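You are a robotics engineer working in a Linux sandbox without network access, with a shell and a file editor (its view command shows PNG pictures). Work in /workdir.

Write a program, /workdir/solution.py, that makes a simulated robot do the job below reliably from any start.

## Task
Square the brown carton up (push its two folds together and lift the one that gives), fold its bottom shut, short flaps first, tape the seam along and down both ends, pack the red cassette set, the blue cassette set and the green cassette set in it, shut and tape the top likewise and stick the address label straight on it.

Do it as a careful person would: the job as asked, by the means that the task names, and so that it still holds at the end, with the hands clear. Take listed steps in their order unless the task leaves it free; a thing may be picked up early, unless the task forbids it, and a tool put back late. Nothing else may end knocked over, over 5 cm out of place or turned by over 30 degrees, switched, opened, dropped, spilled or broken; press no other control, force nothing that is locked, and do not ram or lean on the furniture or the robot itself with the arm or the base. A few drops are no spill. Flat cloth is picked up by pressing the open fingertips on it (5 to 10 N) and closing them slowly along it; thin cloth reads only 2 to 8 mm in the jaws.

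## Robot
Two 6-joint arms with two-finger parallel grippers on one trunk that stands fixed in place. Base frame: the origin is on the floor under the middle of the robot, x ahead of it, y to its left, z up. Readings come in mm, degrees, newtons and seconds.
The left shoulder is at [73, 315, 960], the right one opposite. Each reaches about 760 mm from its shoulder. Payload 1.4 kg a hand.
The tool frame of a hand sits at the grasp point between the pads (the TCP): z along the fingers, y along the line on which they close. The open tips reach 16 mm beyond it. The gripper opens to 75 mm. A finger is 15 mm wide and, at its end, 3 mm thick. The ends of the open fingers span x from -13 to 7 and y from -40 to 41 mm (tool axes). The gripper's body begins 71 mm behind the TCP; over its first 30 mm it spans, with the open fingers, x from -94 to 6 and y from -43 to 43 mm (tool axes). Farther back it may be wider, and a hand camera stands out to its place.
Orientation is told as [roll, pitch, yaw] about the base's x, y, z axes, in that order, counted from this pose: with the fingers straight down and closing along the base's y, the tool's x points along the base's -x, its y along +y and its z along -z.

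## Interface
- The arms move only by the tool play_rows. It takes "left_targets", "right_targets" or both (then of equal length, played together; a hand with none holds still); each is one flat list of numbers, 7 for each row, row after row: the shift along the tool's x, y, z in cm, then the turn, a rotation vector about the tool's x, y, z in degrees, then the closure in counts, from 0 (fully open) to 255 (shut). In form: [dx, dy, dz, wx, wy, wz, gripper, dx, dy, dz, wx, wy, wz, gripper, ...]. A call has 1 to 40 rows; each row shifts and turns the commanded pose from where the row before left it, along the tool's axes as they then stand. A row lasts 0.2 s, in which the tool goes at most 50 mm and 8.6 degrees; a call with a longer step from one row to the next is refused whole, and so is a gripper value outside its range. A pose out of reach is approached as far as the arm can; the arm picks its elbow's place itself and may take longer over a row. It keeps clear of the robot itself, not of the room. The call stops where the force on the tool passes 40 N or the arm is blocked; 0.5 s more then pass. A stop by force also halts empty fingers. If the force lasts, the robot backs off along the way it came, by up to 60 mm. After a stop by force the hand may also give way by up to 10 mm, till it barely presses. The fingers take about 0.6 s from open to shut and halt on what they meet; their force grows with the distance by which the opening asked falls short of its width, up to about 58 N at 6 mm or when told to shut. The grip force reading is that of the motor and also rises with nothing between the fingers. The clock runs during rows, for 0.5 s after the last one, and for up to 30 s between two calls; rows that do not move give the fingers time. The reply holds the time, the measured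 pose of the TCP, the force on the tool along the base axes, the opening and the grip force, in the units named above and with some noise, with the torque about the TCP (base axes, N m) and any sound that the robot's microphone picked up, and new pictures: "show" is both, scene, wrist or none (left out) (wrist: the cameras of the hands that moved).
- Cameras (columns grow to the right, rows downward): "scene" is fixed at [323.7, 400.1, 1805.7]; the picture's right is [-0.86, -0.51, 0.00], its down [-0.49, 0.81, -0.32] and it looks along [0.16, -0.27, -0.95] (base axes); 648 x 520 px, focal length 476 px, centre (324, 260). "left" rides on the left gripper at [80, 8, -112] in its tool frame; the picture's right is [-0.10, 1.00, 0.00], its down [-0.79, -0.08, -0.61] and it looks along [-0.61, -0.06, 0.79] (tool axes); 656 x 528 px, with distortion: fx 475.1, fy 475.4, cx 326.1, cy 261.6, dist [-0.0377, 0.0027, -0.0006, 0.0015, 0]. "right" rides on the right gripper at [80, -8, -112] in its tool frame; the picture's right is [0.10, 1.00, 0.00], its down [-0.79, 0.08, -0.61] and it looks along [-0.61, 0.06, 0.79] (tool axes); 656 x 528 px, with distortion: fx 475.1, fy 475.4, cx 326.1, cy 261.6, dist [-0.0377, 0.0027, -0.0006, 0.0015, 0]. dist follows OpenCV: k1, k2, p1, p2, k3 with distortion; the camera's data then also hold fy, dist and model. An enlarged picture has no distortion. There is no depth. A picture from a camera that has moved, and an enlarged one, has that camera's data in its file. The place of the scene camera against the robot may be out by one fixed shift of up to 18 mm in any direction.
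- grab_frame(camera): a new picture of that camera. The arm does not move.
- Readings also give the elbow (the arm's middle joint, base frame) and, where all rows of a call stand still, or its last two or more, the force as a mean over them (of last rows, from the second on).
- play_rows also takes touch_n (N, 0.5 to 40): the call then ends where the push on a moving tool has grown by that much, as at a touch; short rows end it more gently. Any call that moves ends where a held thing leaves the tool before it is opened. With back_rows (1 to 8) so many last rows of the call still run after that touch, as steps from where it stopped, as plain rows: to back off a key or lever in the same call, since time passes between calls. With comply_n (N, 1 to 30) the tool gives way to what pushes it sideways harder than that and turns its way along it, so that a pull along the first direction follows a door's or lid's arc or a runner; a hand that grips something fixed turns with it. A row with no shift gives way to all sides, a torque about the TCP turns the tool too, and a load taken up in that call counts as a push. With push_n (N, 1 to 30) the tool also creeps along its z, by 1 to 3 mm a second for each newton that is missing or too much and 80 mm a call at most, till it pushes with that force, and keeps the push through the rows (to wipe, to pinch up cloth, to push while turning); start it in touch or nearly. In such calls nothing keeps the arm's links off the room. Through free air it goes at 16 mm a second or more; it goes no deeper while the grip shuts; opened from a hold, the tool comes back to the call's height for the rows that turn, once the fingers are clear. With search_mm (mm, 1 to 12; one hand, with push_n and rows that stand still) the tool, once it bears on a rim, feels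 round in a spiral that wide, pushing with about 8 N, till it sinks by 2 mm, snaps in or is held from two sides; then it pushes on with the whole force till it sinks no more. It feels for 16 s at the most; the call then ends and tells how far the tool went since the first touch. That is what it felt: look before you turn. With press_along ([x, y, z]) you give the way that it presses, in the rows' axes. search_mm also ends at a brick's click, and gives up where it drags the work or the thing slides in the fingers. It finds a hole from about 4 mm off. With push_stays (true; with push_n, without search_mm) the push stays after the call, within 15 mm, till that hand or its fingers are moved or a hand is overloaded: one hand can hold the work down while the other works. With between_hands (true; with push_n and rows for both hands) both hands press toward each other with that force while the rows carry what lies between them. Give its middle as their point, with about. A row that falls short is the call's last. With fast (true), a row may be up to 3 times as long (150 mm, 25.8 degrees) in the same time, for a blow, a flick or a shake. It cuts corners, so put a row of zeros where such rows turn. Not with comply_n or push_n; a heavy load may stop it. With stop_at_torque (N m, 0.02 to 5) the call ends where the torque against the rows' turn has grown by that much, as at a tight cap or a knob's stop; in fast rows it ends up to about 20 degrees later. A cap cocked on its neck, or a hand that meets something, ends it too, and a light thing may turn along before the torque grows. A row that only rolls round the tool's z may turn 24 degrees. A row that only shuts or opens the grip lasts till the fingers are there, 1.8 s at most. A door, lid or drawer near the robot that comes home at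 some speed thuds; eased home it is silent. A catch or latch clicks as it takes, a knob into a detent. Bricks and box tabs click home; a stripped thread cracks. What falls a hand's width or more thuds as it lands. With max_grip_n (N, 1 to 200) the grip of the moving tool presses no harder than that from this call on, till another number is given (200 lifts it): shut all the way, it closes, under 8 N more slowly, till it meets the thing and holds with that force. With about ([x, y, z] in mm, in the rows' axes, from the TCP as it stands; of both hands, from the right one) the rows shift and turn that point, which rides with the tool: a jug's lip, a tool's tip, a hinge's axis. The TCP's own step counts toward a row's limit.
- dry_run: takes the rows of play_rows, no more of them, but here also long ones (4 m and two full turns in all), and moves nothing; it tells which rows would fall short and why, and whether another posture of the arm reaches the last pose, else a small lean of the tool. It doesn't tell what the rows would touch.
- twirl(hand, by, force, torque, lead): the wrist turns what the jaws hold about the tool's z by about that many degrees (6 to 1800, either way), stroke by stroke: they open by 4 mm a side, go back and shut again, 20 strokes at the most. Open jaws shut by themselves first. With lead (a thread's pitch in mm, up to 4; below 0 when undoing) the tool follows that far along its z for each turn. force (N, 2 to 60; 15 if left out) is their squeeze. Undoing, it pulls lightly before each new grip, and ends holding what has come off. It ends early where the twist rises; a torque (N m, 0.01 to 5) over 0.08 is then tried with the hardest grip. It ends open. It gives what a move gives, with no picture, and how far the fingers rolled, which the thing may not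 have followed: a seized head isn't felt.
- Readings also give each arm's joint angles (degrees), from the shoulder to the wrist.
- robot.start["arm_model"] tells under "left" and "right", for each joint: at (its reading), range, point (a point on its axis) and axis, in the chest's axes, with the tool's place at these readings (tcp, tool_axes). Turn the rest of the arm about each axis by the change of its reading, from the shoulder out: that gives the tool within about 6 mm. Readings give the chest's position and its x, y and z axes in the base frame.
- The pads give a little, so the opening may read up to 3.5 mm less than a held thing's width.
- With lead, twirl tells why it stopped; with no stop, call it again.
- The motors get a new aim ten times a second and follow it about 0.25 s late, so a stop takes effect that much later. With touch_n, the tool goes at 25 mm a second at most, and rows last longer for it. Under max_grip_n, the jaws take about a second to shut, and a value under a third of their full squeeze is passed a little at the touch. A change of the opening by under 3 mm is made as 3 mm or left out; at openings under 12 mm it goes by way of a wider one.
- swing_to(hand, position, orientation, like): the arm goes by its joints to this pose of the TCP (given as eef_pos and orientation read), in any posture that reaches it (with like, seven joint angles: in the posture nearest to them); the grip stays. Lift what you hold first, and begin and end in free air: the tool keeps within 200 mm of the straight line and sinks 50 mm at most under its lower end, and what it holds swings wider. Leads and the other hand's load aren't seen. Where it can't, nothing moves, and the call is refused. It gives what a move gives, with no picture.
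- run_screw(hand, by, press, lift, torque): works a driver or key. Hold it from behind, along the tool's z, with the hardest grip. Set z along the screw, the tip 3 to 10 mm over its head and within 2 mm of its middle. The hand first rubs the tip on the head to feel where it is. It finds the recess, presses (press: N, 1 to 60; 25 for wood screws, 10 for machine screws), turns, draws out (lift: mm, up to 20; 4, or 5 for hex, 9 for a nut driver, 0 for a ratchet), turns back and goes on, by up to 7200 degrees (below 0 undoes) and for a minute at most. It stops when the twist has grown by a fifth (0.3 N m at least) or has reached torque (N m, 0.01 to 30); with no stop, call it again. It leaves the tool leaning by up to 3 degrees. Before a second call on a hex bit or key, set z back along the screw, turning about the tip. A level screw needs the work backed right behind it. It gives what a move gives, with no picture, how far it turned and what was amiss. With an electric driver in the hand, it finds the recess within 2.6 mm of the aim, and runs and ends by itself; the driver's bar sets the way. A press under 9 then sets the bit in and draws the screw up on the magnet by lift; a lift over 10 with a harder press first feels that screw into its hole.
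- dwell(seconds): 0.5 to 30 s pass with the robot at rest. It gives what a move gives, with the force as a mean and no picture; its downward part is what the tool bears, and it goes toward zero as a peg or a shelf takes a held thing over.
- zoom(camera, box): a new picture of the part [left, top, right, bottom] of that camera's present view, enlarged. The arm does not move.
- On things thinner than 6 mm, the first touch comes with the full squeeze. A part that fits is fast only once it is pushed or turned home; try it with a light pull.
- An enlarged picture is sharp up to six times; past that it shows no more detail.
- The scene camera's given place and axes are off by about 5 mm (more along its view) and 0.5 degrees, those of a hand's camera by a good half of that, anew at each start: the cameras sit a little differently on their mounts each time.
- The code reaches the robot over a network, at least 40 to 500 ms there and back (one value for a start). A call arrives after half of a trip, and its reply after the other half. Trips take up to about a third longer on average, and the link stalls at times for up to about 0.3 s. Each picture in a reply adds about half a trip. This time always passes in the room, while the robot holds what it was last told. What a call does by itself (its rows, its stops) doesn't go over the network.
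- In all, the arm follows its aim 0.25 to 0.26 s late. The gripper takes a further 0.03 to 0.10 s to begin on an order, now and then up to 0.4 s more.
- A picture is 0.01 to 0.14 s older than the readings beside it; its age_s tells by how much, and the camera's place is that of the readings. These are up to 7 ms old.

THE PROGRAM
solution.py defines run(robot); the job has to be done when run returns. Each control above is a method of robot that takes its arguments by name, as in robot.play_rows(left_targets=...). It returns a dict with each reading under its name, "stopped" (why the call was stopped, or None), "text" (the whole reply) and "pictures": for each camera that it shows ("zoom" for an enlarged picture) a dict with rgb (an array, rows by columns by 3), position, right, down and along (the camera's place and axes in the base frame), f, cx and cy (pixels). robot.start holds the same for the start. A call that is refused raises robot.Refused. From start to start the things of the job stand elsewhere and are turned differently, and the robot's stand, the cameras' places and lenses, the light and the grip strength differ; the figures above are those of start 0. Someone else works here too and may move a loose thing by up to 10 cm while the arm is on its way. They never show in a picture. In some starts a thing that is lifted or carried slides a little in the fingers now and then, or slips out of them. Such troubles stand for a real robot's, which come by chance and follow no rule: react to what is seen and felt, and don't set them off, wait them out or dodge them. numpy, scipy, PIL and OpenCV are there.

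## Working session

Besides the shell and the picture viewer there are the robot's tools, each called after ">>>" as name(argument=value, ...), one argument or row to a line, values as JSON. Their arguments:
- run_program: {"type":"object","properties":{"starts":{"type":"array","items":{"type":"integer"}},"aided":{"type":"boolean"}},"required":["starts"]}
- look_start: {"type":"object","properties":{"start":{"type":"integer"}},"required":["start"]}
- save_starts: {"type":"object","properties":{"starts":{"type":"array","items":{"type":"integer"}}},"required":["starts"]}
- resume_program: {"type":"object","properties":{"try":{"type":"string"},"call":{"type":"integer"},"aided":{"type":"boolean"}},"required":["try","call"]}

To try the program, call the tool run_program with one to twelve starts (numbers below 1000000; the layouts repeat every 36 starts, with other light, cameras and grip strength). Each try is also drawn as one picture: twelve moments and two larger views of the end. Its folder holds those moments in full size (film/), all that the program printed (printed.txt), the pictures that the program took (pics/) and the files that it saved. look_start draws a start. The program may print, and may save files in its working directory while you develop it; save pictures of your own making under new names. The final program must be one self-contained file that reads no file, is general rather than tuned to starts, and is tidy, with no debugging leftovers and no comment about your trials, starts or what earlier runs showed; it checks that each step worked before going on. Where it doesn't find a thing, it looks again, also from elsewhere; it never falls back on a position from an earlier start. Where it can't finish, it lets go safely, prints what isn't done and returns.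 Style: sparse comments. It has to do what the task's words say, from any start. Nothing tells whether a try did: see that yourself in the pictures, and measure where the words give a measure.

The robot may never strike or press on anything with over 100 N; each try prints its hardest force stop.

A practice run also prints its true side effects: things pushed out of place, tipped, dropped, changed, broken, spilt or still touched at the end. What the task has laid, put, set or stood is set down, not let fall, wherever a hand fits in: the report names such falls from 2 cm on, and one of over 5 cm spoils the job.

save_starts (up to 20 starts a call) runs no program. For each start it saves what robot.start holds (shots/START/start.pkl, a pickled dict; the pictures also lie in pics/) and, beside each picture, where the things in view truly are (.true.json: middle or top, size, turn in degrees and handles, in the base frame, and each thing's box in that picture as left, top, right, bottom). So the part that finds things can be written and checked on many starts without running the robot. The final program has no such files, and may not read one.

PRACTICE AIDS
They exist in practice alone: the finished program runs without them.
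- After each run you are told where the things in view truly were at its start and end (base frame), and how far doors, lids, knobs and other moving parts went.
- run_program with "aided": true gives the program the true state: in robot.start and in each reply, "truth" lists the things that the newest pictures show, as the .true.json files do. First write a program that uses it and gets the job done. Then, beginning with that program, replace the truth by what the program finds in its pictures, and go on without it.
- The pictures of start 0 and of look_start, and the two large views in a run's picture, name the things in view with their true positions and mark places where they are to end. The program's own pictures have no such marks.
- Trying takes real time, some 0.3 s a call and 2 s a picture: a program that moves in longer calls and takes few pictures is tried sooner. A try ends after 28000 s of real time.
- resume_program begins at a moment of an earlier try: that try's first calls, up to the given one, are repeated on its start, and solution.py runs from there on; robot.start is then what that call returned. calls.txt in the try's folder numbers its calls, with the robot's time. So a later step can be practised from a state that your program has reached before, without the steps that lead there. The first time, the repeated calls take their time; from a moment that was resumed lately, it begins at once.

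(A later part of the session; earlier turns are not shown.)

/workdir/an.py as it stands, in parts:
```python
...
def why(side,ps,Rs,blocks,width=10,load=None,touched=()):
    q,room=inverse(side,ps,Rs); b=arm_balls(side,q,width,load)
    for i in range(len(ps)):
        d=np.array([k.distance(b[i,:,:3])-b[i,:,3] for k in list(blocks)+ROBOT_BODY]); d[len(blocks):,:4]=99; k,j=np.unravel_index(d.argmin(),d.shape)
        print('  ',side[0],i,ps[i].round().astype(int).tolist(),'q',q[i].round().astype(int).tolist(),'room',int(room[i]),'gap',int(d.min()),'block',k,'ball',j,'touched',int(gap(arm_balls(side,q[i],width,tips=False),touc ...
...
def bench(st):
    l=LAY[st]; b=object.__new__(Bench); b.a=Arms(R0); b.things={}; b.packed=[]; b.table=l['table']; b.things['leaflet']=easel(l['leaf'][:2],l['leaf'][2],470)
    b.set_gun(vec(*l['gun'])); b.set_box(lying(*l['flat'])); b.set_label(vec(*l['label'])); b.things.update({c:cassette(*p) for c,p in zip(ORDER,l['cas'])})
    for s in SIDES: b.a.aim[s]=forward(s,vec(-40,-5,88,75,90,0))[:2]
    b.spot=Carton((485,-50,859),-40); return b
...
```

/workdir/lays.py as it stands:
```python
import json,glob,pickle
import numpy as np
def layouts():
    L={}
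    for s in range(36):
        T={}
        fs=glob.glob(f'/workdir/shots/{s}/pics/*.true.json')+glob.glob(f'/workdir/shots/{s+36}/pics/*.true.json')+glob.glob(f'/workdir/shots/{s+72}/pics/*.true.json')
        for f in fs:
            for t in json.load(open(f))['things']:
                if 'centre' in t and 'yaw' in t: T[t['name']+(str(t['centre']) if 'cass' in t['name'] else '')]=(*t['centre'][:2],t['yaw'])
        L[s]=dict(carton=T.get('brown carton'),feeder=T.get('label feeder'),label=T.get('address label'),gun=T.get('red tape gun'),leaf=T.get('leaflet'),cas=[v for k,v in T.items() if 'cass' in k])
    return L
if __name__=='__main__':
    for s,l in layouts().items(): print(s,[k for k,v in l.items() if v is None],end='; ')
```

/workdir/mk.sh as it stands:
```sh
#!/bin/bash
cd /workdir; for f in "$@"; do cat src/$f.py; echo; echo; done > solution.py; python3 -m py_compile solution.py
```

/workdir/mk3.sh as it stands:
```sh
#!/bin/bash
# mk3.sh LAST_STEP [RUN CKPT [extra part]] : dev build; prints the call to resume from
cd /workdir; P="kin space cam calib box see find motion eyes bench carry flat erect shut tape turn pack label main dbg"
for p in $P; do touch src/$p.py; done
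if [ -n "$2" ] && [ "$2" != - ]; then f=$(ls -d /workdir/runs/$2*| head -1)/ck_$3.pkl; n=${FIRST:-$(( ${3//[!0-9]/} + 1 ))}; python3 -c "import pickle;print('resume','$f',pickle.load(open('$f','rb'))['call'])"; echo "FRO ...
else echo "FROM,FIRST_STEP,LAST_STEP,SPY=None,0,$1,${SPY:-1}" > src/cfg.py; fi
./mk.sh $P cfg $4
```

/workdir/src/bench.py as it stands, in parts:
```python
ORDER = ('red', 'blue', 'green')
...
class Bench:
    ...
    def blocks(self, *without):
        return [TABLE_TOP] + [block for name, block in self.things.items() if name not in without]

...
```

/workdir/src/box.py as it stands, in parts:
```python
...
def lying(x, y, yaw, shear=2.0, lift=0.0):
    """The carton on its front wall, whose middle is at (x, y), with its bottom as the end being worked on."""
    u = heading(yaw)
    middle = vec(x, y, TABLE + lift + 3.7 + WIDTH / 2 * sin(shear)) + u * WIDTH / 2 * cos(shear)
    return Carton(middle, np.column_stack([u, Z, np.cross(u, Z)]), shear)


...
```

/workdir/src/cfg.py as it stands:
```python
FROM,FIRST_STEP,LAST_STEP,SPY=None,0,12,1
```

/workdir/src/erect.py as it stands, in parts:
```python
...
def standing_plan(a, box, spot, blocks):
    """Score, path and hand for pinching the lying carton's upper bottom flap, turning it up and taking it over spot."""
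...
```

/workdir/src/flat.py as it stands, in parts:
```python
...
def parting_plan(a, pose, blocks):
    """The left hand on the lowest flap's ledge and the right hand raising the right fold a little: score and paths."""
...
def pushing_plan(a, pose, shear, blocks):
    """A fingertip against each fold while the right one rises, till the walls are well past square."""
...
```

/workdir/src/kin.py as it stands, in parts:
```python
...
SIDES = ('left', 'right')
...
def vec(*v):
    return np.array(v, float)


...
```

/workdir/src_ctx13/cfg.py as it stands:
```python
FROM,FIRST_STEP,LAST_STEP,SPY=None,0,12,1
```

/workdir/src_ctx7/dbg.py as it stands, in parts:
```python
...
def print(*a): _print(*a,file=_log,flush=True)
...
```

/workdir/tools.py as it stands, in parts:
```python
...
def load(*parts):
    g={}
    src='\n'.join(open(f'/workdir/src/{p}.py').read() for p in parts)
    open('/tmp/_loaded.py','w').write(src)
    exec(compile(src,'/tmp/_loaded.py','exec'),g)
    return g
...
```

```bash
cd /workdir; cat src/pack.py src/label.py src/main.py src/dbg.py fake.py mklay.py
```

```text
SLOTS, SHIFTS = (51, 0, -51), (-28, -18, 18, 28)


def slots(box, along):
    """A cassette set standing across the carton, either way round."""
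    return either_way(cassette(*box.at(along, 0, 0)[:2], bearing(box.axes[:, 1]), 5))


def way_in(box, along):
    """Down between the flaps at the carton's near end, then over to the slot."""
    back = box.axes[:, 0] * min(0, -45 - along)
    return np.array([back + Z * 178, back + Z * 130, back + Z * 85, Z * 80, Z * 45, Z * 12, Z * 0])


def packing_score(a, box, blocks):
    grips = cassette_grips(SHIFTS)
    return min(putting_scores(a, slots(box, along)[0], grips, way_in(box, along), blocks + box.plates()).max() for along in SLOTS)


def in_box(b, colour, views):
    """How many square millimetres of that colour the views show inside the carton."""
    within_walls = b.box.body(False).distance(GROUND + Z * 50) < -6
    return max(np.nansum(plan_of([view], colour, 76, b.box.plates())[within_walls]) * CELL ** 2 for view in views)


def pack(b):
    a = b.a
    packable = lambda box: packing_score(a, box, b.blocks('carton', *ORDER)) + 2
    for colour, along in zip(ORDER, SLOTS):
        if packable(b.box) < 2.5:
            carry_box(b, best_carry(b, near(np.add(PACKING_PLACE, (-15, 25, 0))), 0, packable))
        a.park('right', b.blocks())
        for _ in range(3):
            if move_cassette(b, colour, slots(b.box, along), way_in(b.box, along), b.blocks('carton', *ORDER) + b.box.plates(), cassette_grips(SHIFTS)):
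                break
            clear_away(b, [Block(b.box.middle, b.box.axes, (320, 280, 400))], [colour])
        else:
            raise Trouble(f'the {colour} cassette set is out of reach')
        del b.things[colour]
        b.packed.append(colour)
        b.see_box((6, 3, 0.5, 3))
        area = in_box(b, colour, [b.e.scene(b.box.middle), b.e.hand('left')])
        note('packed', colour, area, [(t['centre'], t['yaw'], t['tilt']) for t in thing('cassette set')])
        if area < 1000 and not FAKE:
            raise Trouble(f'the {colour} cassette set is not in the carton')
LABEL_PLACE = 470, -20, 20
PEEL = np.array([(0, 10), (0, 25), (5, 45), (25, 70), (55, 100), (55, 130)])
SHEET = np.column_stack([Z, X, Y])


def shut_box(x, y, yaw):
    return Carton((x, y, TABLE + 50), yaw, folds=[90] * 4, under=[90] * 4)


def label_grip(label, bend, skew, flip):
    """One finger rests on the label's overhanging end while the other one bends that end up against it.

    Returns the hand's poses at three openings, and where the peeled label's middle and axes will be in its frame."""
    u, v = heading(label[2]), heading(label[2] + 90)
    R = rot(u, -bend) @ frame(v * cos(skew) - u * sin(skew), Z * flip)
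    tip = vec(*label[:2], TABLE + 76.5 + 5 * abs(sin(skew))) - v * 41
    axes = R.T @ rot(u, -bend - 6) @ rot(Z, label[2])
    return [(tip - R @ (TIP + Y * flip * width / 2), R) for width in (32, 20, 10, 0)], (TIP + axes[:, 1] * 39, axes)


def peeling(label, pose):
    return [(pose[0] + heading(label[2] + 90) * ahead + Z * up, pose[1]) for ahead, up in PEEL]


def peeling_score(b, grip):
    closing = label_grip(b.label, *grip)[0]
    ps, Rs = map(np.array, zip(closing[0], *peeling(b.label, closing[-1])))
    return b.a.score('right', ps[None], Rs[None], 32, b.blocks('feeder', 'carton'), [b.things['feeder']], False)[0]


def laying_plan(a, box, held, blocks):
    """The label's free end meets the top first; the hand then sinks round it and draws back from under it.

    Returns the score, the hand's poses and the place where the label comes to lie."""
    (middle, axes), options = held, []
    free = (middle - TIP) @ axes[:, 1] + LABEL[1] / 2
    root = middle + axes[:, 1] * (LABEL[1] / 2 - free)
    for turn, side, tilt in itertools.product((-90, 90), (-24, 24), (40, 45, 50)):
        lying_axes, place = box.axes @ rot(Z, turn), box.at(0, side, DEPTH / 2 + 1.5)
        arc = [(free * cos(t) - 0.08 * (tilt - t), free * sin(t)) for t in np.linspace(tilt, 5, 9)]
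        way = [np.add(arc[0], (0, 28)), *arc, np.add(arc[-1], (30, 6)), np.add(arc[-1], (60, 36))]
        R = lying_axes @ rot(X, -tilt) @ axes.T
        ps = np.array([place + lying_axes[:, 1] * (LABEL[1] / 2 - back) + Z * up - R @ root for back, up in way])
        score = a.score('right', ps[None], repeated(R[None], len(ps)), 10, blocks, [box.body(False)], False)[0]
        options.append((min(score, 8) - (tilt - 40) / 5, [(p, R) for p in ps], (place, lying_axes)))
    return max(options, key=lambda option: option[0])


def label_again(b, views):
    others = b.solids('feeder')
    pose = best_fit(lambda k: [label_sheet(*k)], [b.label], (4, 4, 2), views, 'paper', others, 4, least=0.7)
    return find_label(views, b.table, others) if pose is None else pose


def best_label_grip(b):
    grips = sorted(itertools.product((60, 68, 75), (0, -15, 15, -30, 30, -45, 45), (1, -1)), key=lambda g: g[0] + abs(g[1]) / 5)
    blocks, best = b.blocks('carton'), (-np.inf, None)
    for grip in grips:
        score = peeling_score(b, grip)
        if score > best[0]:
            best = max(best, (min(score, laying_plan(b.a, shut_box(*LABEL_PLACE), label_grip(b.label, *grip)[1], blocks)[0] + 3), grip), key=lambda option: option[0])
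        if best[0] > 5:
            break
    note('label grip', best)
    return best[1]


def peel_label(b):
    """Peels the label off its feeder; returns where it should be in the hand's frame."""
    a = b.a
    for _ in range(5):
        old, grip = b.label, best_label_grip(b)
        p, R = label_grip(old, *grip)[0][0]
        a.closure['right'] = counts(32)
        a.reach('right', p + Z * 45, R, b.blocks())
        a.level('right')
        pose = label_again(b, [b.e.hand('right'), b.e.scene(p, 380)])
        note('label', old, pose, [(t['centre'], t['yaw']) for t in thing('address label')])
        b.set_label(b.search('label', lambda views: label_again(b, views), p, ['right']) if pose is None else pose)
        if pose is None or norm(b.label - old) > 10:
            continue
        closing, held = label_grip(b.label, *grip)
        a.move('right', *closing[0], speed=8)
        a.settle('right', closing[0][0], np.zeros(3))
        trim = a.aim['right'][0] - closing[0][0]
        lspy(b, 'open')
        for (p, R), width in zip(closing[1:], (20, 10, 0)):
            a.play({'right': [(p + trim, R, counts(width))] * (2 if width else 6)}, max_grip_n=25)
        lspy(b, 'pinched')
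        a.play({'right': through([a.aim['right'], *peeling(b.label, a.aim['right'])], 6)})
        lspy(b, 'peeled')
        a.shift('right', Y * 90 + Z * 20)
        if FAKE or best_fit(lambda k: [label_sheet(*k)], [b.label], (3, 3, 2), [b.e.scene(closing[0][0], 380)], 'paper', (), 4, least=0.7) is None:
            return held
    raise Trouble('the label does not come off its feeder')


def label_in_hand(b, held, views):
    """Where the views show the label in the hand's frame, or None."""
    p, R = b.a.pose('right')
    moved = lambda k: (held[0] + held[1] @ k[:3], held[1] @ from_rotvec(k[3:]))
    shape = lambda k: [Block(p + R @ moved(k)[0], R @ moved(k)[1] @ SHEET, (0.2, *LABEL))]
    k = best_fit(shape, [np.zeros(6)], (4, 5, 3, 4, 2, 3), views, 'paper', (), 4, least=0.6)
    note('in hand', k, SUPPORT[0], None if k is None else shape(k)[0].middle, [(t['centre'], t['yaw'], t['tilt']) for t in thing('address label')])
    return None if k is None else moved(k)


def lay_label(b, held):
    """Sticks the held label on the carton's top; returns its place there."""
    a, seen = b.a, None
    for attempt in range(4):
        score, poses, place = laying_plan(a, b.box, held, b.blocks('carton'))
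        note('lay', score, poses[0][0], poses[0][1][:, 2])
        corners = held[0] + np.array(list(itertools.product((-30, 30), (0, 48), (0,)))) @ held[1].T
        a.hold('right', np.column_stack([corners, np.full(4, 12)]))
        a.reach('right', *poses[0], b.blocks())
        a.level('right')
        a.hold('right', None)
        old, views = b.box, b.views(place[0] + Z * 30, ['left'], ((25, 55, 330), (0, 70, 380))[attempt % 2], 340)
        found = b.find_box(views, [old], (5, 3, 0.3, 0.1))
        b.set_box(b.see_box((5, 3, 0.3, 0.1)) if found is None else found[0])
        if norm(b.box.middle - old.middle) > 12 or b.box.axes[:, 0] @ old.axes[:, 0] < cos(6):
            continue
        seen = label_in_hand(b, held, views)
        if seen is not None:
            break
    score, poses, place = laying_plan(a, b.box, seen or held, b.blocks('carton'))
    a.move('right', *poses[0])
    a.level('right')
    lspy(b, 'hover')
    a.play({'right': through(poses[:-2], 4)})
    lspy(b, 'down')
    a.grip('right', 10)
    a.play({'right': glide(*poses[-3:-1], 3) + glide(*poses[-2:], 8)})
    lspy(b, 'laid')
    return place


def press_label(b, place):
    """Dabs the label down with the shut right hand."""
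    a, (middle, axes) = b.a, place
    spots = [middle + axes @ vec(x * (-1) ** i, y, 0) for i, y in enumerate((48, 24, 0, -24, -48)) for x in (-27, 0, 27)]
    leans = hands(range(-30, 61, 30), (10, 25), (0, -45, 45))
    scores, _, Rs = tip_plan(a, 'right', np.array(spots), leans, b.blocks('carton'), [b.box.body(False)], other=True)
    R = Rs[np.argmax(scores), 0]
    a.closure['right'] = 255
    a.reach('right', spots[0] + Z * 25 - R @ TIP, R, b.blocks())
    path = []
    for spot in spots:
        over, on = (spot + Z * 9 - R @ TIP, R), braced('right', spot - Z * 2 - R @ TIP, R, -Z * 7)
        path += [over, over, *glide(over, on, 5), on, on, over, over]
    a.play({'right': path})
    a.shift('right', Z * 50)


def label_askew(b, place):
    """By how many degrees the label lies askew on the carton; None if it is not to be seen there."""
    views = b.views(place[0], ['left'], (0, 70, 380), 340)
    found = b.find_box(views, [b.box], (3, 2, 0.3, 0.1))
    box = b.box if found is None else found[0]
    guess = *place[0][:2], bearing(place[1][:, 0])
    pose = best_fit(lambda k: [label_sheet(*k, place[0][2] - TABLE)], [guess], (8, 8, 5), views, 'paper', (), 4, least=0.7)
    note('label lies', pose, guess, SUPPORT[0], box.middle, bearing(box.axes[:, 0]), [(t['centre'], t['yaw'], t['tilt']) for t in thing('address label')])
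    return None if pose is None else abs(wrap(pose[2] - bearing(box.axes[:, 0]), 90))


def stick_label(b):
    a, held, blocks = b.a, label_grip(b.label, *best_label_grip(b))[1], b.blocks('carton')
    layable = lambda box: laying_plan(a, box, held, blocks)[0]
    spot = max((shut_box(*place) for place in near(LABEL_PLACE)[:16]),
               key=lambda box: min(layable(box), carrying_plan(a, box, place_of(box), 0, blocks)[0], 7))
    bring_box(b, spot, lambda box: layable(box) > 6)
    a.park('left', b.blocks())
    place = lay_label(b, peel_label(b))
    press_label(b, place)
    a.park('right', b.blocks())
    askew = label_askew(b, place)
    if askew is None or askew > 8:
        raise Trouble('the label does not lie straight on the carton')
def work_spot(b, height, under):
    """Where the standing carton is best folded and taped."""
    a, blocks = b.a, b.blocks('carton', *ORDER)
    places = sorted(itertools.product(range(410, 561, 15), range(-150, 101, 20), range(-55, -19, 5)),
                    key=lambda p: norm(vec(p[0] - 485, p[1] + 50, (p[2] + 40) * 4)))
    best = -np.inf, None
    for x, y, yaw in places:
        box = Carton((x, y, TABLE + height), yaw, under=[under] * 4)
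        rim = outline(Block((x, y, TABLE + 30), yaw, box.body().size))
        score = min(inside(b.table, rim).min() - 10, gap(rim, blocks[1:]) - 25, 8)
        for plan, bonus in ((taping_plan, 0), (straddle_plan, 1), (pressing_plan, 1), (first_plan, 4)):
            score = min(score, plan(a, box, blocks)[0] + bonus) if score > best[0] else score
        best = max(best, (score, box), key=lambda option: option[0])
        if score >= 8:
            break
    note('spot', best[0], best[1].middle, bearing(best[1].axes[:, 0]))
    return best[1]


def choose_spot(b):
    b.spot = work_spot(b, 119, 0)


def shut_top(b):
    b.spot = work_spot(b, 50, 90)
    bring_box(b, b.spot)
    shut(b)


STEPS = [('find the things', Bench.take_stock), ('find room to work', choose_spot), ('make room', make_room), ('open the carton', open_carton), ('stand it up', stand_up),
         ('square it', square), ('fold the bottom shut', shut), ('tape the bottom', tape),
         ('turn it over', turn_over), ('pack it', pack), ('fold the top shut', shut_top), ('tape the top', tape),
         ('stick the label on', stick_label)]
np.set_printoptions(precision=1,suppress=True,linewidth=200)
import pickle,copy,time,traceback
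_log=open('log.txt','w')
def fmt(x):
    if isinstance(x,(float,np.floating)): return '%.1f'%x
    if isinstance(x,np.ndarray): return np.array2string(x,precision=2 if np.abs(x).max(initial=0)<1.01 else 1,suppress_small=True).replace('\n','')
    if isinstance(x,(list,tuple)): return '('+' '.join(map(fmt,x))+')'
    if isinstance(x,dict): return ' '.join(f'{k}={fmt(v)}' for k,v in x.items())
    return str(x)
def note(*a): print(*map(fmt,a),file=_log,flush=True)
FAKE=False; SUPPORT=[0]; _B=[None]; _T=[None]
class Tap:
    def __init__(s,r,n=0): s.r,s.n,s.truth,s.last=r,n,[],None; _T[0]=s
    def __getattr__(s,n):
        f=getattr(s.r,n)
        if n in('start','Refused'): return f
        def g(**k):
            s.n+=1; r=f(**k)
            if r.get('pictures'): s.truth=r.get('truth',[])
            h=[l for l in r.get('text','').split('\n') if l.startswith('heard')]
            if h: note('   call',s.n,*h)
            return r
        return g
def ang(T):
    d={t['name'].replace('brown carton ',''):t['now'] for t in T if 'now' in t}
    w=[v if k[0] in 'lr' else 180-v for k,v in d.items() if 'wall' in k]
    f=' '.join(k[0].upper()+k.split()[1][0]+':%d'%round(v) for k,v in sorted(d.items(),key=lambda kv:kv[0].split()[1]+kv[0]) if 'flap' in k and abs(v)>=1)
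    c={t['name'][13:]:t for t in T if t['name'].startswith('brown carton')}
    mid=[np.add(c[p]['centre'],c[q]['centre'])/2 for p,q in(('','back wall'),('left wall','right wall')) if p in c and q in c]
    return 'W',w[0] if w else None,f,mid[:1] or [t['centre'] for k,t in c.items() if k==''],[(t['yaw'],t['tilt']) for k,t in c.items() if k=='']
def spy(b,tag=''):
    a=b.a
    if FAKE: return
    if tag=='seen': note('  seen',b.box.middle,bearing(b.box.axes[:,0]),b.box.shear,b.box.folds,'|',*ang(_T[0].truth)); return
    if SPY: a.robot.zoom(camera='scene',box=_box(b,b.box.middle,520))
    note('  #%d'%_T[0].n,tag,*(ang(_T[0].truth) if SPY else ()),*[(s[0],a.lag(s).round().astype(int).tolist(),a.force(s).round().astype(int).tolist(),a.opening(s)) for s in SIDES])
def gspy(b,grip,tag=''):
    if FAKE: return
    a=b.a; p,R=a.pose('right'); G=R@grip[1].T; p=p-G@grip[0]; box=b.box; loc=lambda p,m,A:((p-m)@A-vec(0,0,49.5)).round().astype(int).tolist(); out=[]
    if SPY:
        a.robot.zoom(camera='scene',box=_box(b,(box.middle+p)/2,600)); t=thing('red tape gun'); W=ang(_T[0].truth)
        if t and W[3] and W[4]:
            d=t[0]['tilt']-np.degrees(np.arccos(G[2,2])); GT=rot(np.cross(Z,G[:,2]),d)@G; yaw=bearing(box.axes[:,0]); yaw+=wrap(W[4][0][0]-yaw,180)
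            out=['true',loc(np.array(t[0]['centre'])+GT@ROLLER,W[3][0],rot(Z,yaw)),'dtilt',d,W[2],W[3][0],W[4][0][0]]
    note('  #%d'%_T[0].n,tag,'roller',loc(p,box.middle,box.axes),*out,'F',(a.force('right')@box.axes).round(),(a.force('left')@box.axes).round(),a.opening('right'))
def _box(b,middle,size):
    w=b.e.whole; full=vec(*w.rgb.shape[1::-1]); half=full/2*np.clip(size*w.K[0,0]/norm(middle-w.p)/full[1],1/6,.99); c=np.clip(w.project(middle),half,full-half)
    return [int(v) for v in(*(c-half),*(c+half))]
def thing(name): return [t for t in _T[0].truth if t['name']==name]
_view0=Eyes.view
def _view(self,source,picture):
    v=_view0(self,source,picture); v.truth=_T[0].truth; v.t=self.a.reply['time']; v.n=_T[0].n; v.cal=dict(FOOT),dict(ZERO),copy.deepcopy(self.error),dict(self.white)
    if not FAKE:
        with open('views.pkl','ab') as f: pickle.dump({k:(cv2.imencode('.jpg',x,[1,97])[1] if k=='rgb' else x) for k,x in vars(v).items() if k not in('masks','free')},f)
    return v
Eyes.view=_view
def enc(x):
    if isinstance(x,(Block,Carton,View)): return ('@',type(x).__name__,{k:v for k,v in vars(x).items() if k not in('masks','free','truth','cal')})
    if isinstance(x,dict): return {k:enc(v) for k,v in x.items()}
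    return x
def dec(x):
    if isinstance(x,tuple) and len(x)==3 and isinstance(x[0],str) and x[0]=='@':
        o=object.__new__(globals()[x[1]]); vars(o).update(x[2]); return o
    if isinstance(x,dict): return {k:dec(v) for k,v in x.items()}
    return x
def save(b,name):
    if FAKE: return
    st=dict(b={k:v for k,v in vars(b).items() if k not in('a','e')},a={k:v for k,v in vars(b.a).items() if k not in('robot','reply')},
            e={k:v for k,v in vars(b.e).items() if k not in('a','robot')},FOOT=dict(FOOT),ZERO=dict(ZERO),reply={k:v for k,v in b.a.reply.items() if k!='pictures'},call=_T[0].n)
    pickle.dump(enc(st),open(f'ck_{name}.pkl','wb')); note('== checkpoint',name,'call',_T[0].n,'t',b.a.reply['time'],'cpu',time.process_time())
def resumed(robot,path):
    st=dec(pickle.load(open(path,'rb'))); FOOT.update(st['FOOT']); ZERO.update(st['ZERO'])
    if FAKE: robot.put(st['reply'])
    b=object.__new__(Bench); b.a=object.__new__(Arms); b.e=object.__new__(Eyes)
    b.packed=[]; b.top_spot=st['b'].get('packing_spot'); vars(b).update(st['b']); vars(b.a).update(st['a']); vars(b.e).update(st['e'])
    b.a.robot=b.e.robot=Tap(robot,st['call']); b.a.reply=st['reply']; b.e.a=b.a; b.e.place(b.e.whole)
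    return b
def run(robot):
    b=_B[0]=resumed(robot,FROM) if FROM else Bench(Tap(robot))
    try:
        for i,(name,step) in enumerate(STEPS):
            if FIRST_STEP<=i<=LAST_STEP:
                note('>>',i,name); step(b); save(b,i)
        if 'extra' in globals(): extra(b); save(b,'x')
    except Exception:
        note(traceback.format_exc()[-900:])
        if FAKE: raise
def lspy(b,tag=''):
    if FAKE: return
    a=b.a
    if SPY: a.robot.zoom(camera='scene',box=_box(b,a.point('right'),330))
    note('  #%d'%_T[0].n,tag,'tip',a.point('right'),[(t['centre'],t['yaw'],t['tilt']) for t in thing('address label')] if SPY else '',a.lag('right'),a.opening('right'))
# kinematic dry run of solution.py: fake.py START... (perception = truth)
import os,sys,pickle,copy,inspect,time
import numpy as np
L=pickle.load(open('/workdir/layouts.pkl','rb')); os.makedirs('/tmp/fk',exist_ok=True); os.chdir('/tmp/fk')
def one(st):
    g={}; exec(compile(open('/workdir/solution.py').read(),'/workdir/solution.py','exec'),g); g['FAKE']=True; g['_log']=open(f'/tmp/fk/{st}.txt','w')
    to_rpy=lambda R: g['Rot'].from_matrix(R@g['DOWN']).as_euler('xyz',degrees=True); vec=g['vec']; note=g['note']
    class Fake:
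        class Refused(Exception): pass
        def __init__(s):
            s.r=pickle.load(open(f'/workdir/shots/{st}/start.pkl','rb')); s.pics=s.r['pictures']; s.r['stopped']=None; s.P={}; s.rows=0
            for k in g['SIDES']: s.set(k,*g['read_pose'](k,np.array([-40,-5,88,75,90,0.])))
            s.start=s.r
        def put(s,r):
            s.r={**r,'pictures':s.pics}
            for k in g['SIDES']: s.set(k,np.array(r[k+'_eef_pos']),g['from_rpy'](r[k+'_orientation']))
        def set(s,k,p,R): s.P[k]=(p,R); s.r={**s.r,k+'_eef_pos':list(p),k+'_orientation':list(to_rpy(R))}
        def play_rows(s,**kw):
            names=' '.join(f.function for f in inspect.stack(0)[:9])
            for k in g['SIDES']:
                rows=kw.get(k+'_targets')
                if not rows: continue
                p,R=s.P[k]; worst=(99,)
                for i,r in enumerate(np.reshape(rows,(-1,7))):
                    if np.linalg.norm(r[:3])>5 or np.linalg.norm(r[3:6])>8.6: note('!!LONG',k,i,r)
                    p=p+R@r[:3]*10; R=R@g['from_rotvec'](r[3:6]); q=g['read_joints'](k,p,R); room=np.minimum(q-g['LIMITS'][:,0],g['LIMITS'][:,1]-q).min()
                    room=min(room,np.linalg.norm(g['read_pose'](k,q)[0]-p)*-1+50*(np.linalg.norm(g['read_pose'](k,q)[0]-p)<.5))
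                    if room<worst[0]: worst=(room,i,p.round(),q.round())
                if worst[0]<1.5: note('!!REACH',names[16:70],k,worst)
                s.set(k,p,R); w=75*(1-r[6]/255)
                if abs(w-s.r.get('w'+k,-9))>1: s.r[k+'_opening']=max(w,36 if 'cassette' in names else 22 if 'gun' in names else 1.5)
                s.r['w'+k]=w
            s.r={**s.r,'time':s.r['time']+.5+.2*len(rows or kw['left_targets'])/7}
            return s.r
        def zoom(s,**k): return {**s.r,'pictures':{'zoom':s.pics['scene']}}
        def __getattr__(s,n): return lambda **k: s.r
    def feel(s,side,way,far,step=5,at=g['TIP']):
        s.shift(side,way*far*.5); return s.point(side,at)
    g['Arms'].feel=feel
    g['fit']=lambda shape,guess,*a,**k:(np.array(guess,float),1.,500.)
    def view(s,src,pic):
        v=g['View'](s.a.robot.start['pictures']['scene'],src); v.reset(vec(150,145,130)); return v
    g['Eyes'].view=view
    if 'Roller' in g:
        g['Roller'].line_up=lambda *a:0; g['Roller'].miss=lambda *a:np.zeros(3); f0=g['Roller'].follow; g['Roller'].follow=lambda s,w:f0(s,w)+9
    g['Eyes'].place=lambda s,v:v
    def stock(b):
        l=L[st%36]; b.table=l['table']; b.things['leaflet']=g['easel'](l['leaf'][:2],l['leaf'][2],470)
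        b.set_gun(vec(*l['gun'])); b.set_box(g['lying'](*l['flat'])); b.set_label(vec(*l['label']))
        b.things.update({c:g['cassette'](*p) for c,p in zip(g['ORDER'],l['cas'])})
    g['STEPS'][0]=('stock',stock)
    g['find_gun']=lambda *a:g['_B'][0].gun; g['find_label']=lambda *a:g['_B'][0].label
    t=time.time(); r=Fake()
    try: g['run'](r); end='ok'
    except Exception as e: end=repr(e)
    txt=open(f'/tmp/fk/{st}.txt').read()
    if len(sys.argv)==2: print(txt[-5000:])
    print(st,end,'%.0fs cpu %.0fs sim'%(time.time()-t,r.r['time']),txt.count('!!'),'!!',flush=True)
if __name__=='__main__':
    S=[int(x) for x in sys.argv[1:]] or range(36)
    if len(S)>1:
        import multiprocessing as mp
        with mp.Pool(2) as p: p.map(one,S,1)
    else: one(S[0])
import sys; sys.path.insert(0,'/workdir')
from an import *
import glob,re
from lays import layouts
L=layouts(); T=pickle.load(open('tables.pkl','rb')); out={}
for s in range(36):
    fs=[f for f in sorted(glob.glob('/workdir/runs/*_start*/ck_0.pkl')) if int(re.search(r'start(\d+)',f)[1])%36==s]
    if fs:
        b=resumed(R0,fs[-1]); lf=b.things['leaflet']; foot=lf.middle-lf.axes@vec(0,60,140)
        out[s]=dict(real=True,table=b.table,leaf=(*foot[:2],bearing(lf.axes[:,0])),gun=b.gun,label=b.label,flat=flat_pose(b.box),cas=[(*b.things[c].middle[:2],bearing(b.things[c].axes[:,0])) for c in ORDER])
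    else:
        l=L[s]; lab=l['label'] or (295,-320,-90); flat=l['carton'] or (415,50,-90); near=T[s][0] if T[s][0]>150 else round((lab[0]-115+flat[0]-175)/2)
        out[s]=dict(real=False,table=(near,max(c[1] for c in l['cas'])+235,-720),leaf=(near+460,flat[1]-60,-85),gun=l['gun'] or (near+325,min(lab[1]-35,flat[1]-390),-92),label=lab,flat=flat,cas=l['cas'])
pickle.dump(out,open('/workdir/layouts.pkl','wb')); print([s for s in out if out[s]['real']])
```

```bash
cd /workdir; python3 mklay.py; python3 -c "
import pickle,numpy as np
L=pickle.load(open('layouts.pkl','rb'))
f=lambda v:'('+' '.join('%d'%round(x) for x in v)+')'
for s,l in L.items(): print(s,'R' if l['real'] else ' ',f(l['table']),'leaf',f(l['leaf']),'gun',f(l['gun']),'lab',f(l['label']),'flat',f(l['flat']),*[f(c) for c in l['cas']])
"; cat an.py; ls runs | tail -15; df -h /workdir | tail -1
```

```text
[0, 1, 2, 3, 4, 5, 6, 7, 8, 9, 10, 11, 13]
0 R (328 740 -680) leaf (801 21 -90) gun (654 -305 -85) lab (453 -281 -90) flat (512 98 -90) (438 302 75) (547 342 172) (496 451 10)
1 R (332 495 -850) leaf (783 -282 -89) gun (669 -603 -98) lab (447 -555 -78) flat (511 -179 -76) (368 -212 102) (669 13 103) (517 108 45)
2 R (192 740 -605) leaf (652 -25 -75) gun (506 -301 -91) lab (293 -288 -76) flat (339 61 -84) (301 253 15) (423 361 10) (344 497 56)
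3 R (272 685 -730) leaf (700 53 -72) gun (600 -365 -96) lab (350 -321 -75) flat (402 79 -81) (416 222 0) (479 310 172) (549 418 149)
4 R (228 635 -610) leaf (661 45 -83) gun (563 -432 -96) lab (365 -417 -102) flat (402 -98 17) (501 119 15) (517 191 -2) (320 308 41)
5 R (232 670 -730) leaf (730 48 -84) gun (564 -361 -95) lab (363 -202 -102) flat (438 32 -3) (433 240 172) (543 327 85) (379 377 80)
6 R (288 795 -630) leaf (725 171 -86) gun (617 -266 -93) lab (385 -151 -111) flat (490 148 -105) (495 307 6) (518 398 167) (379 488 64)
7 R (338 640 -770) leaf (842 -14 -86) gun (675 -430 -71) lab (426 -393 -112) flat (539 -54 -97) (538 152 174) (617 254 10) (471 404 69)
8 R (238 740 -680) leaf (744 -17 -93) gun (569 -269 -102) lab (345 -299 -114) flat (471 145 -150) (283 319 94) (507 379 121) (352 447 154)
9 R (272 745 -675) leaf (701 5 -72) gun (553 -306 -90) lab (344 -259 -86) flat (372 102 -86) (507 294 152) (500 485 124) (375 354 113)
10 R (322 735 -685) leaf (794 14 -90) gun (643 -311 -87) lab (448 -284 -90) flat (510 95 -91) (565 330 8) (388 256 40) (568 427 151)
11 R (322 650 -690) leaf (795 130 -90) gun (626 -346 -104) lab (391 -285 -88) flat (494 46 -79) (456 321 37) (583 301 128) (626 450 155)
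12   (245 564 -720) leaf (705 -86 -85) gun (570 -416 -92) lab (290 -374 -99) flat (365 -26 -50) (515 198 36) (485 329 64) (365 204 5)
13 R (222 635 -790) leaf (643 -29 -99) gun (524 -459 -100) lab (294 -429 -72) flat (479 65 -88) (329 401 99) (340 209 173) (502 338 64)
14   (225 558 -720) leaf (685 -20 -85) gun (550 -350 -92) lab (460 -263 -101) flat (506 40 -93) (473 209 176) (449 292 26) (668 323 89)
15   (235 757 -720) leaf (695 90 -85) gun (557 -254 -85) lab (355 -230 -90) flat (415 150 -90) (420 315 2) (340 389 -14) (378 522 9)
16   (248 622 -720) leaf (708 31 -85) gun (573 -364 -92) lab (385 -329 -61) flat (400 91 -59) (430 268 174) (462 382 -8) (597 387 89)
17   (308 747 -720) leaf (768 109 -85) gun (633 -265 -92) lab (455 -230 -90) flat (452 169 -89) (557 363 79) (423 397 -167) (551 512 145)
18   (180 576 -720) leaf (640 -148 -85) gun (505 -478 -92) lab (422 -420 -75) flat (468 -88 -84) (522 87 174) (561 179 -25) (573 341 -50)
19   (230 577 -720) leaf (690 -24 -85) gun (548 -354 -90) lab (370 -348 -95) flat (430 36 -121) (380 225 -14) (346 319 178) (474 342 -128)
20   (270 688 -720) leaf (730 32 -85) gun (595 -323 -92) lab (389 -288 -98) flat (442 92 -95) (628 250 -145) (464 300 72) (499 453 58)
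21   (266 620 -720) leaf (726 -53 -85) gun (591 -404 -92) lab (378 -369 -91) flat (444 7 -114) (482 385 165) (401 276 -82) (508 199 -7)
22   (230 674 -720) leaf (690 -10 -85) gun (557 -354 -85) lab (355 -330 -90) flat (415 50 -90) (366 229 177) (506 328 38) (396 439 82)
23   (285 601 -720) leaf (745 -1 -85) gun (594 -343 -80) lab (398 -306 -90) flat (453 59 -101) (423 223 14) (599 237 95) (470 366 -107)
24   (235 690 -720) leaf (695 70 -85) gun (560 -308 -92) lab (361 -273 -92) flat (349 130 -71) (541 336 108) (379 317 -24) (406 455 62)
25   (290 681 -720) leaf (750 -8 -85) gun (615 -338 -92) lab (381 -296 -113) flat (490 52 -92) (382 279 -84) (552 309 20) (572 446 102)
26   (240 789 -720) leaf (700 62 -85) gun (563 -283 -110) lab (337 -248 -87) flat (440 122 -80) (503 311 6) (369 325 -115) (516 554 154)
27   (185 658 -720) leaf (645 56 -85) gun (510 -274 -92) lab (273 -213 -106) flat (354 116 -89) (425 267 -2) (276 290 156) (395 423 -52)
28   (190 679 -720) leaf (650 5 -85) gun (515 -355 -92) lab (295 -320 -90) flat (326 65 -73) (435 303 23) (272 329 89) (454 444 -175)
29   (225 663 -720) leaf (685 61 -85) gun (533 -402 -64) lab (295 -292 -102) flat (427 121 -98) (362 287 1) (529 328 172) (355 428 33)
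30   (180 721 -720) leaf (640 -5 -85) gun (484 -347 -100) lab (278 -269 -93) flat (391 55 -97) (516 342 -129) (327 272 -54) (277 486 -122)
31   (190 656 -720) leaf (650 -20 -85) gun (515 -350 -92) lab (280 -269 -112) flat (427 40 -93) (421 233 174) (293 251 122) (376 421 -166)
32   (190 716 -720) leaf (650 40 -85) gun (507 -304 -85) lab (305 -280 -90) flat (365 100 -90) (431 311 -128) (246 271 -126) (374 481 114)
33   (180 676 -720) leaf (640 87 -85) gun (545 -329 -84) lab (252 -204 -83) flat (455 147 -128) (263 234 -149) (279 441 160) (465 360 47)
34   (250 692 -720) leaf (710 -4 -85) gun (571 -290 -90) lab (359 -277 -63) flat (444 56 -14) (444 229 174) (340 294 -6) (403 457 -63)
35   (205 643 -720) leaf (665 -4 -85) gun (530 -341 -92) lab (328 -306 -94) flat (371 56 -90) (326 248 -93) (468 240 -71) (369 408 114)
import pickle,numpy as np,itertools
src=open('/workdir/solution.py').read().replace("open('log.txt','w')","__import__('sys').stdout")
exec(compile(src,'/workdir/solution.py','exec'),globals())
class R0: start=pickle.load(open('/workdir/shots/13/start.pkl','rb'))
a=Arms(R0); B=[TABLE_TOP,easel((658,-1),-98,470),Block((325,-416,777),-71,(122,144,76)),Block((538,-452,769),-99,(307,125,58))]
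def why(side,ps,Rs,blocks,width=10,load=None,touched=()):
    q,room=inverse(side,ps,Rs); b=arm_balls(side,q,width,load)
    for i in range(len(ps)):
        d=np.array([k.distance(b[i,:,:3])-b[i,:,3] for k in list(blocks)+ROBOT_BODY]); d[len(blocks):,:4]=99; k,j=np.unravel_index(d.argmin(),d.shape)
        print('  ',side[0],i,ps[i].round().astype(int).tolist(),'q',q[i].round().astype(int).tolist(),'room',int(room[i]),'gap',int(d.min()),'block',k,'ball',j,'touched',int(gap(arm_balls(side,q[i],width,tips=False),touched)))
LAY=pickle.load(open('/workdir/layouts.pkl','rb'))
def bench(st):
    l=LAY[st]; b=object.__new__(Bench); b.a=Arms(R0); b.things={}; b.packed=[]; b.table=l['table']; b.things['leaflet']=easel(l['leaf'][:2],l['leaf'][2],470)
    b.set_gun(vec(*l['gun'])); b.set_box(lying(*l['flat'])); b.set_label(vec(*l['label'])); b.things.update({c:cassette(*p) for c,p in zip(ORDER,l['cas'])})
    for s in SIDES: b.a.aim[s]=forward(s,vec(-40,-5,88,75,90,0))[:2]
    b.spot=Carton((485,-50,859),-40); return b
I=lambda v:np.round(v).astype(int).tolist()
__all__=[k for k in globals() if not k.startswith('__')]
073_start13
074_start13
075_start13
076_start0
076_start1
076_start10
076_start11
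076_start2
076_start3
076_start4
076_start5
076_start6
076_start7
076_start8
076_start9
/dev/vda        252G  4.2G   77G   6% /
```

```bash
cd /workdir; ./mk3.sh 12 - ; cat > /tmp/m1.py <<'E'
import sys; sys.path.insert(0,'/workdir')
from an import *
import time
b=bench(0); a=b.a; fixed=b.blocks('carton',*ORDER)
for pose in [vec(480,220,-90),vec(480,180,-105),vec(510,160,-90),vec(480,130,-120)]:
    t=time.time(); s,pl,ang=pushing_plan(a,pose,12,fixed); t1=time.time()-t
    t=time.time(); s2=parting_plan(a,pose,fixed)[0]; t2=time.time()-t
    t=time.time(); s3=standing_plan(a,lying(*pose,65),b.spot,fixed); t3=time.time()-t
    print(pose,round(s,1),round(s2,1),round(s3[0],1),s3[3],'%.2f %.2f %.2f'%(t1,t2,t3))
    for side in SIDES: why(side,pl[side][0][::8],pl[side][1][::8],fixed[1:],0,touched=fixed[:1])
E
OMP_NUM_THREADS=1 python3 /tmp/m1.py
```

```text
[480. 220. -90.] -12.1 9.0 10.0 right 0.15 0.02 0.10
   l 0 [480, 331, 759] q [-10, 59, 69, 55, 72, -11] room 29 gap 99 block 3 ball 0 touched 35
   l 1 [480, 331, 759] q [-10, 59, 69, 55, 72, -11] room 29 gap 99 block 3 ball 0 touched 35
   l 2 [480, 336, 757] q [-16, 69, 58, 66, 55, -20] room 18 gap 99 block 3 ball 0 touched 27
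   l 3 [480, 340, 752] q [-21, 97, 14, 100, 38, -36] room -12 gap 99 block 3 ball 0 touched 13
   r 0 [473, -25, 774] q [36, 51, 81, 29, 104, 33] room 42 gap 99 block 3 ball 0 touched 50
   r 1 [472, 11, 841] q [41, 45, 77, 34, 110, 36] room 38 gap 99 block 3 ball 0 touched 116
   r 2 [470, 89, 880] q [48, 50, 62, 37, 116, 40] room 22 gap 99 block 3 ball 0 touched 152
   r 3 [471, 168, 863] q [49, 53, 65, 17, 99, 36] room 25 gap 99 block 3 ball 0 touched 131
[ 480.  180. -105.] -27.3 9.0 10.0 right 0.15 0.02 0.10
   l 0 [509, 287, 759] q [-3, 70, 48, 68, 73, -19] room 11 gap 99 block 3 ball 0 touched 35
   l 1 [509, 287, 759] q [-3, 70, 48, 68, 73, -19] room 11 gap 99 block 3 ball 0 touched 35
   l 2 [510, 292, 757] q [-8, 90, 14, 93, 57, -28] room -4 gap 99 block 3 ball 0 touched 27
   l 3 [511, 295, 752] q [-13, 97, 14, 107, 42, -45] room -27 gap 99 block 3 ball 0 touched 19
   r 0 [412, -55, 774] q [36, 42, 95, 31, 104, 50] room 56 gap 99 block 3 ball 0 touched 52
   r 1 [420, -20, 842] q [41, 39, 85, 43, 109, 53] room 44 gap 99 block 3 ball 0 touched 118
   r 2 [438, 55, 881] q [47, 48, 60, 54, 114, 58] room 21 gap 99 block 3 ball 0 touched 156
   r 3 [459, 131, 865] q [47, 49, 68, 26, 101, 52] room 28 gap 99 block 3 ball 0 touched 136
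[510. 160. -90.] -3.4 3.7 10.0 left 0.15 0.02 0.11
   l 0 [510, 271, 759] q [-3, 65, 59, 58, 72, -3] room 19 gap 99 block 3 ball 0 touched 35
   l 1 [510, 271, 759] q [-3, 65, 59, 58, 72, -3] room 19 gap 99 block 3 ball 0 touched 35
   l 2 [510, 276, 757] q [-9, 71, 52, 63, 54, -11] room 14 gap 99 block 3 ball 0 touched 27
   l 3 [510, 280, 752] q [-14, 96, 14, 91, 35, -25] room -3 gap 99 block 3 ball 0 touched 13
   r 0 [505, -85, 774] q [26, 54, 74, 36, 98, 25] room 34 gap 72 block 1 ball 51 touched 52
   r 1 [504, -49, 842] q [31, 48, 69, 42, 102, 29] room 29 gap 99 block 3 ball 0 touched 118
   r 2 [502, 29, 881] q [39, 52, 55, 48, 106, 35] room 16 gap 99 block 3 ball 0 touched 156
   r 3 [503, 108, 865] q [40, 54, 59, 29, 88, 34] room 20 gap 99 block 3 ball 0 touched 136
[ 480.  130. -120.] -31.7 8.5 10.0 right 0.15 0.02 0.10
   l 0 [535, 226, 759] q [1, 59, 70, 60, 74, 150] room -31 gap 99 block 3 ball 0 touched 35
   l 1 [535, 226, 759] q [1, 59, 70, 60, 74, 150] room -31 gap 99 block 3 ball 0 touched 35
   l 2 [538, 230, 757] q [-4, 76, 43, 84, 61, 139] room -21 gap 99 block 3 ball 0 touched 27
   l 3 [540, 234, 752] q [-9, 98, 14, 114, 49, 124] room -26 gap 99 block 3 ball 0 touched 18
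   r 0 [358, -82, 775] q [30, 39, 101, 40, 90, 60] room 48 gap 65 block 2 ball 12 touched 54
   r 1 [376, -51, 843] q [33, 39, 85, 57, 90, 63] room 31 gap 99 block 3 ball 0 touched 122
   r 2 [414, 16, 883] q [36, 52, 52, 74, 89, 66] room 14 gap 99 block 3 ball 0 touched 162
   r 3 [454, 85, 867] q [37, 50, 64, 43, 80, 69] room 24 gap 99 block 3 ball 0 touched 141
```

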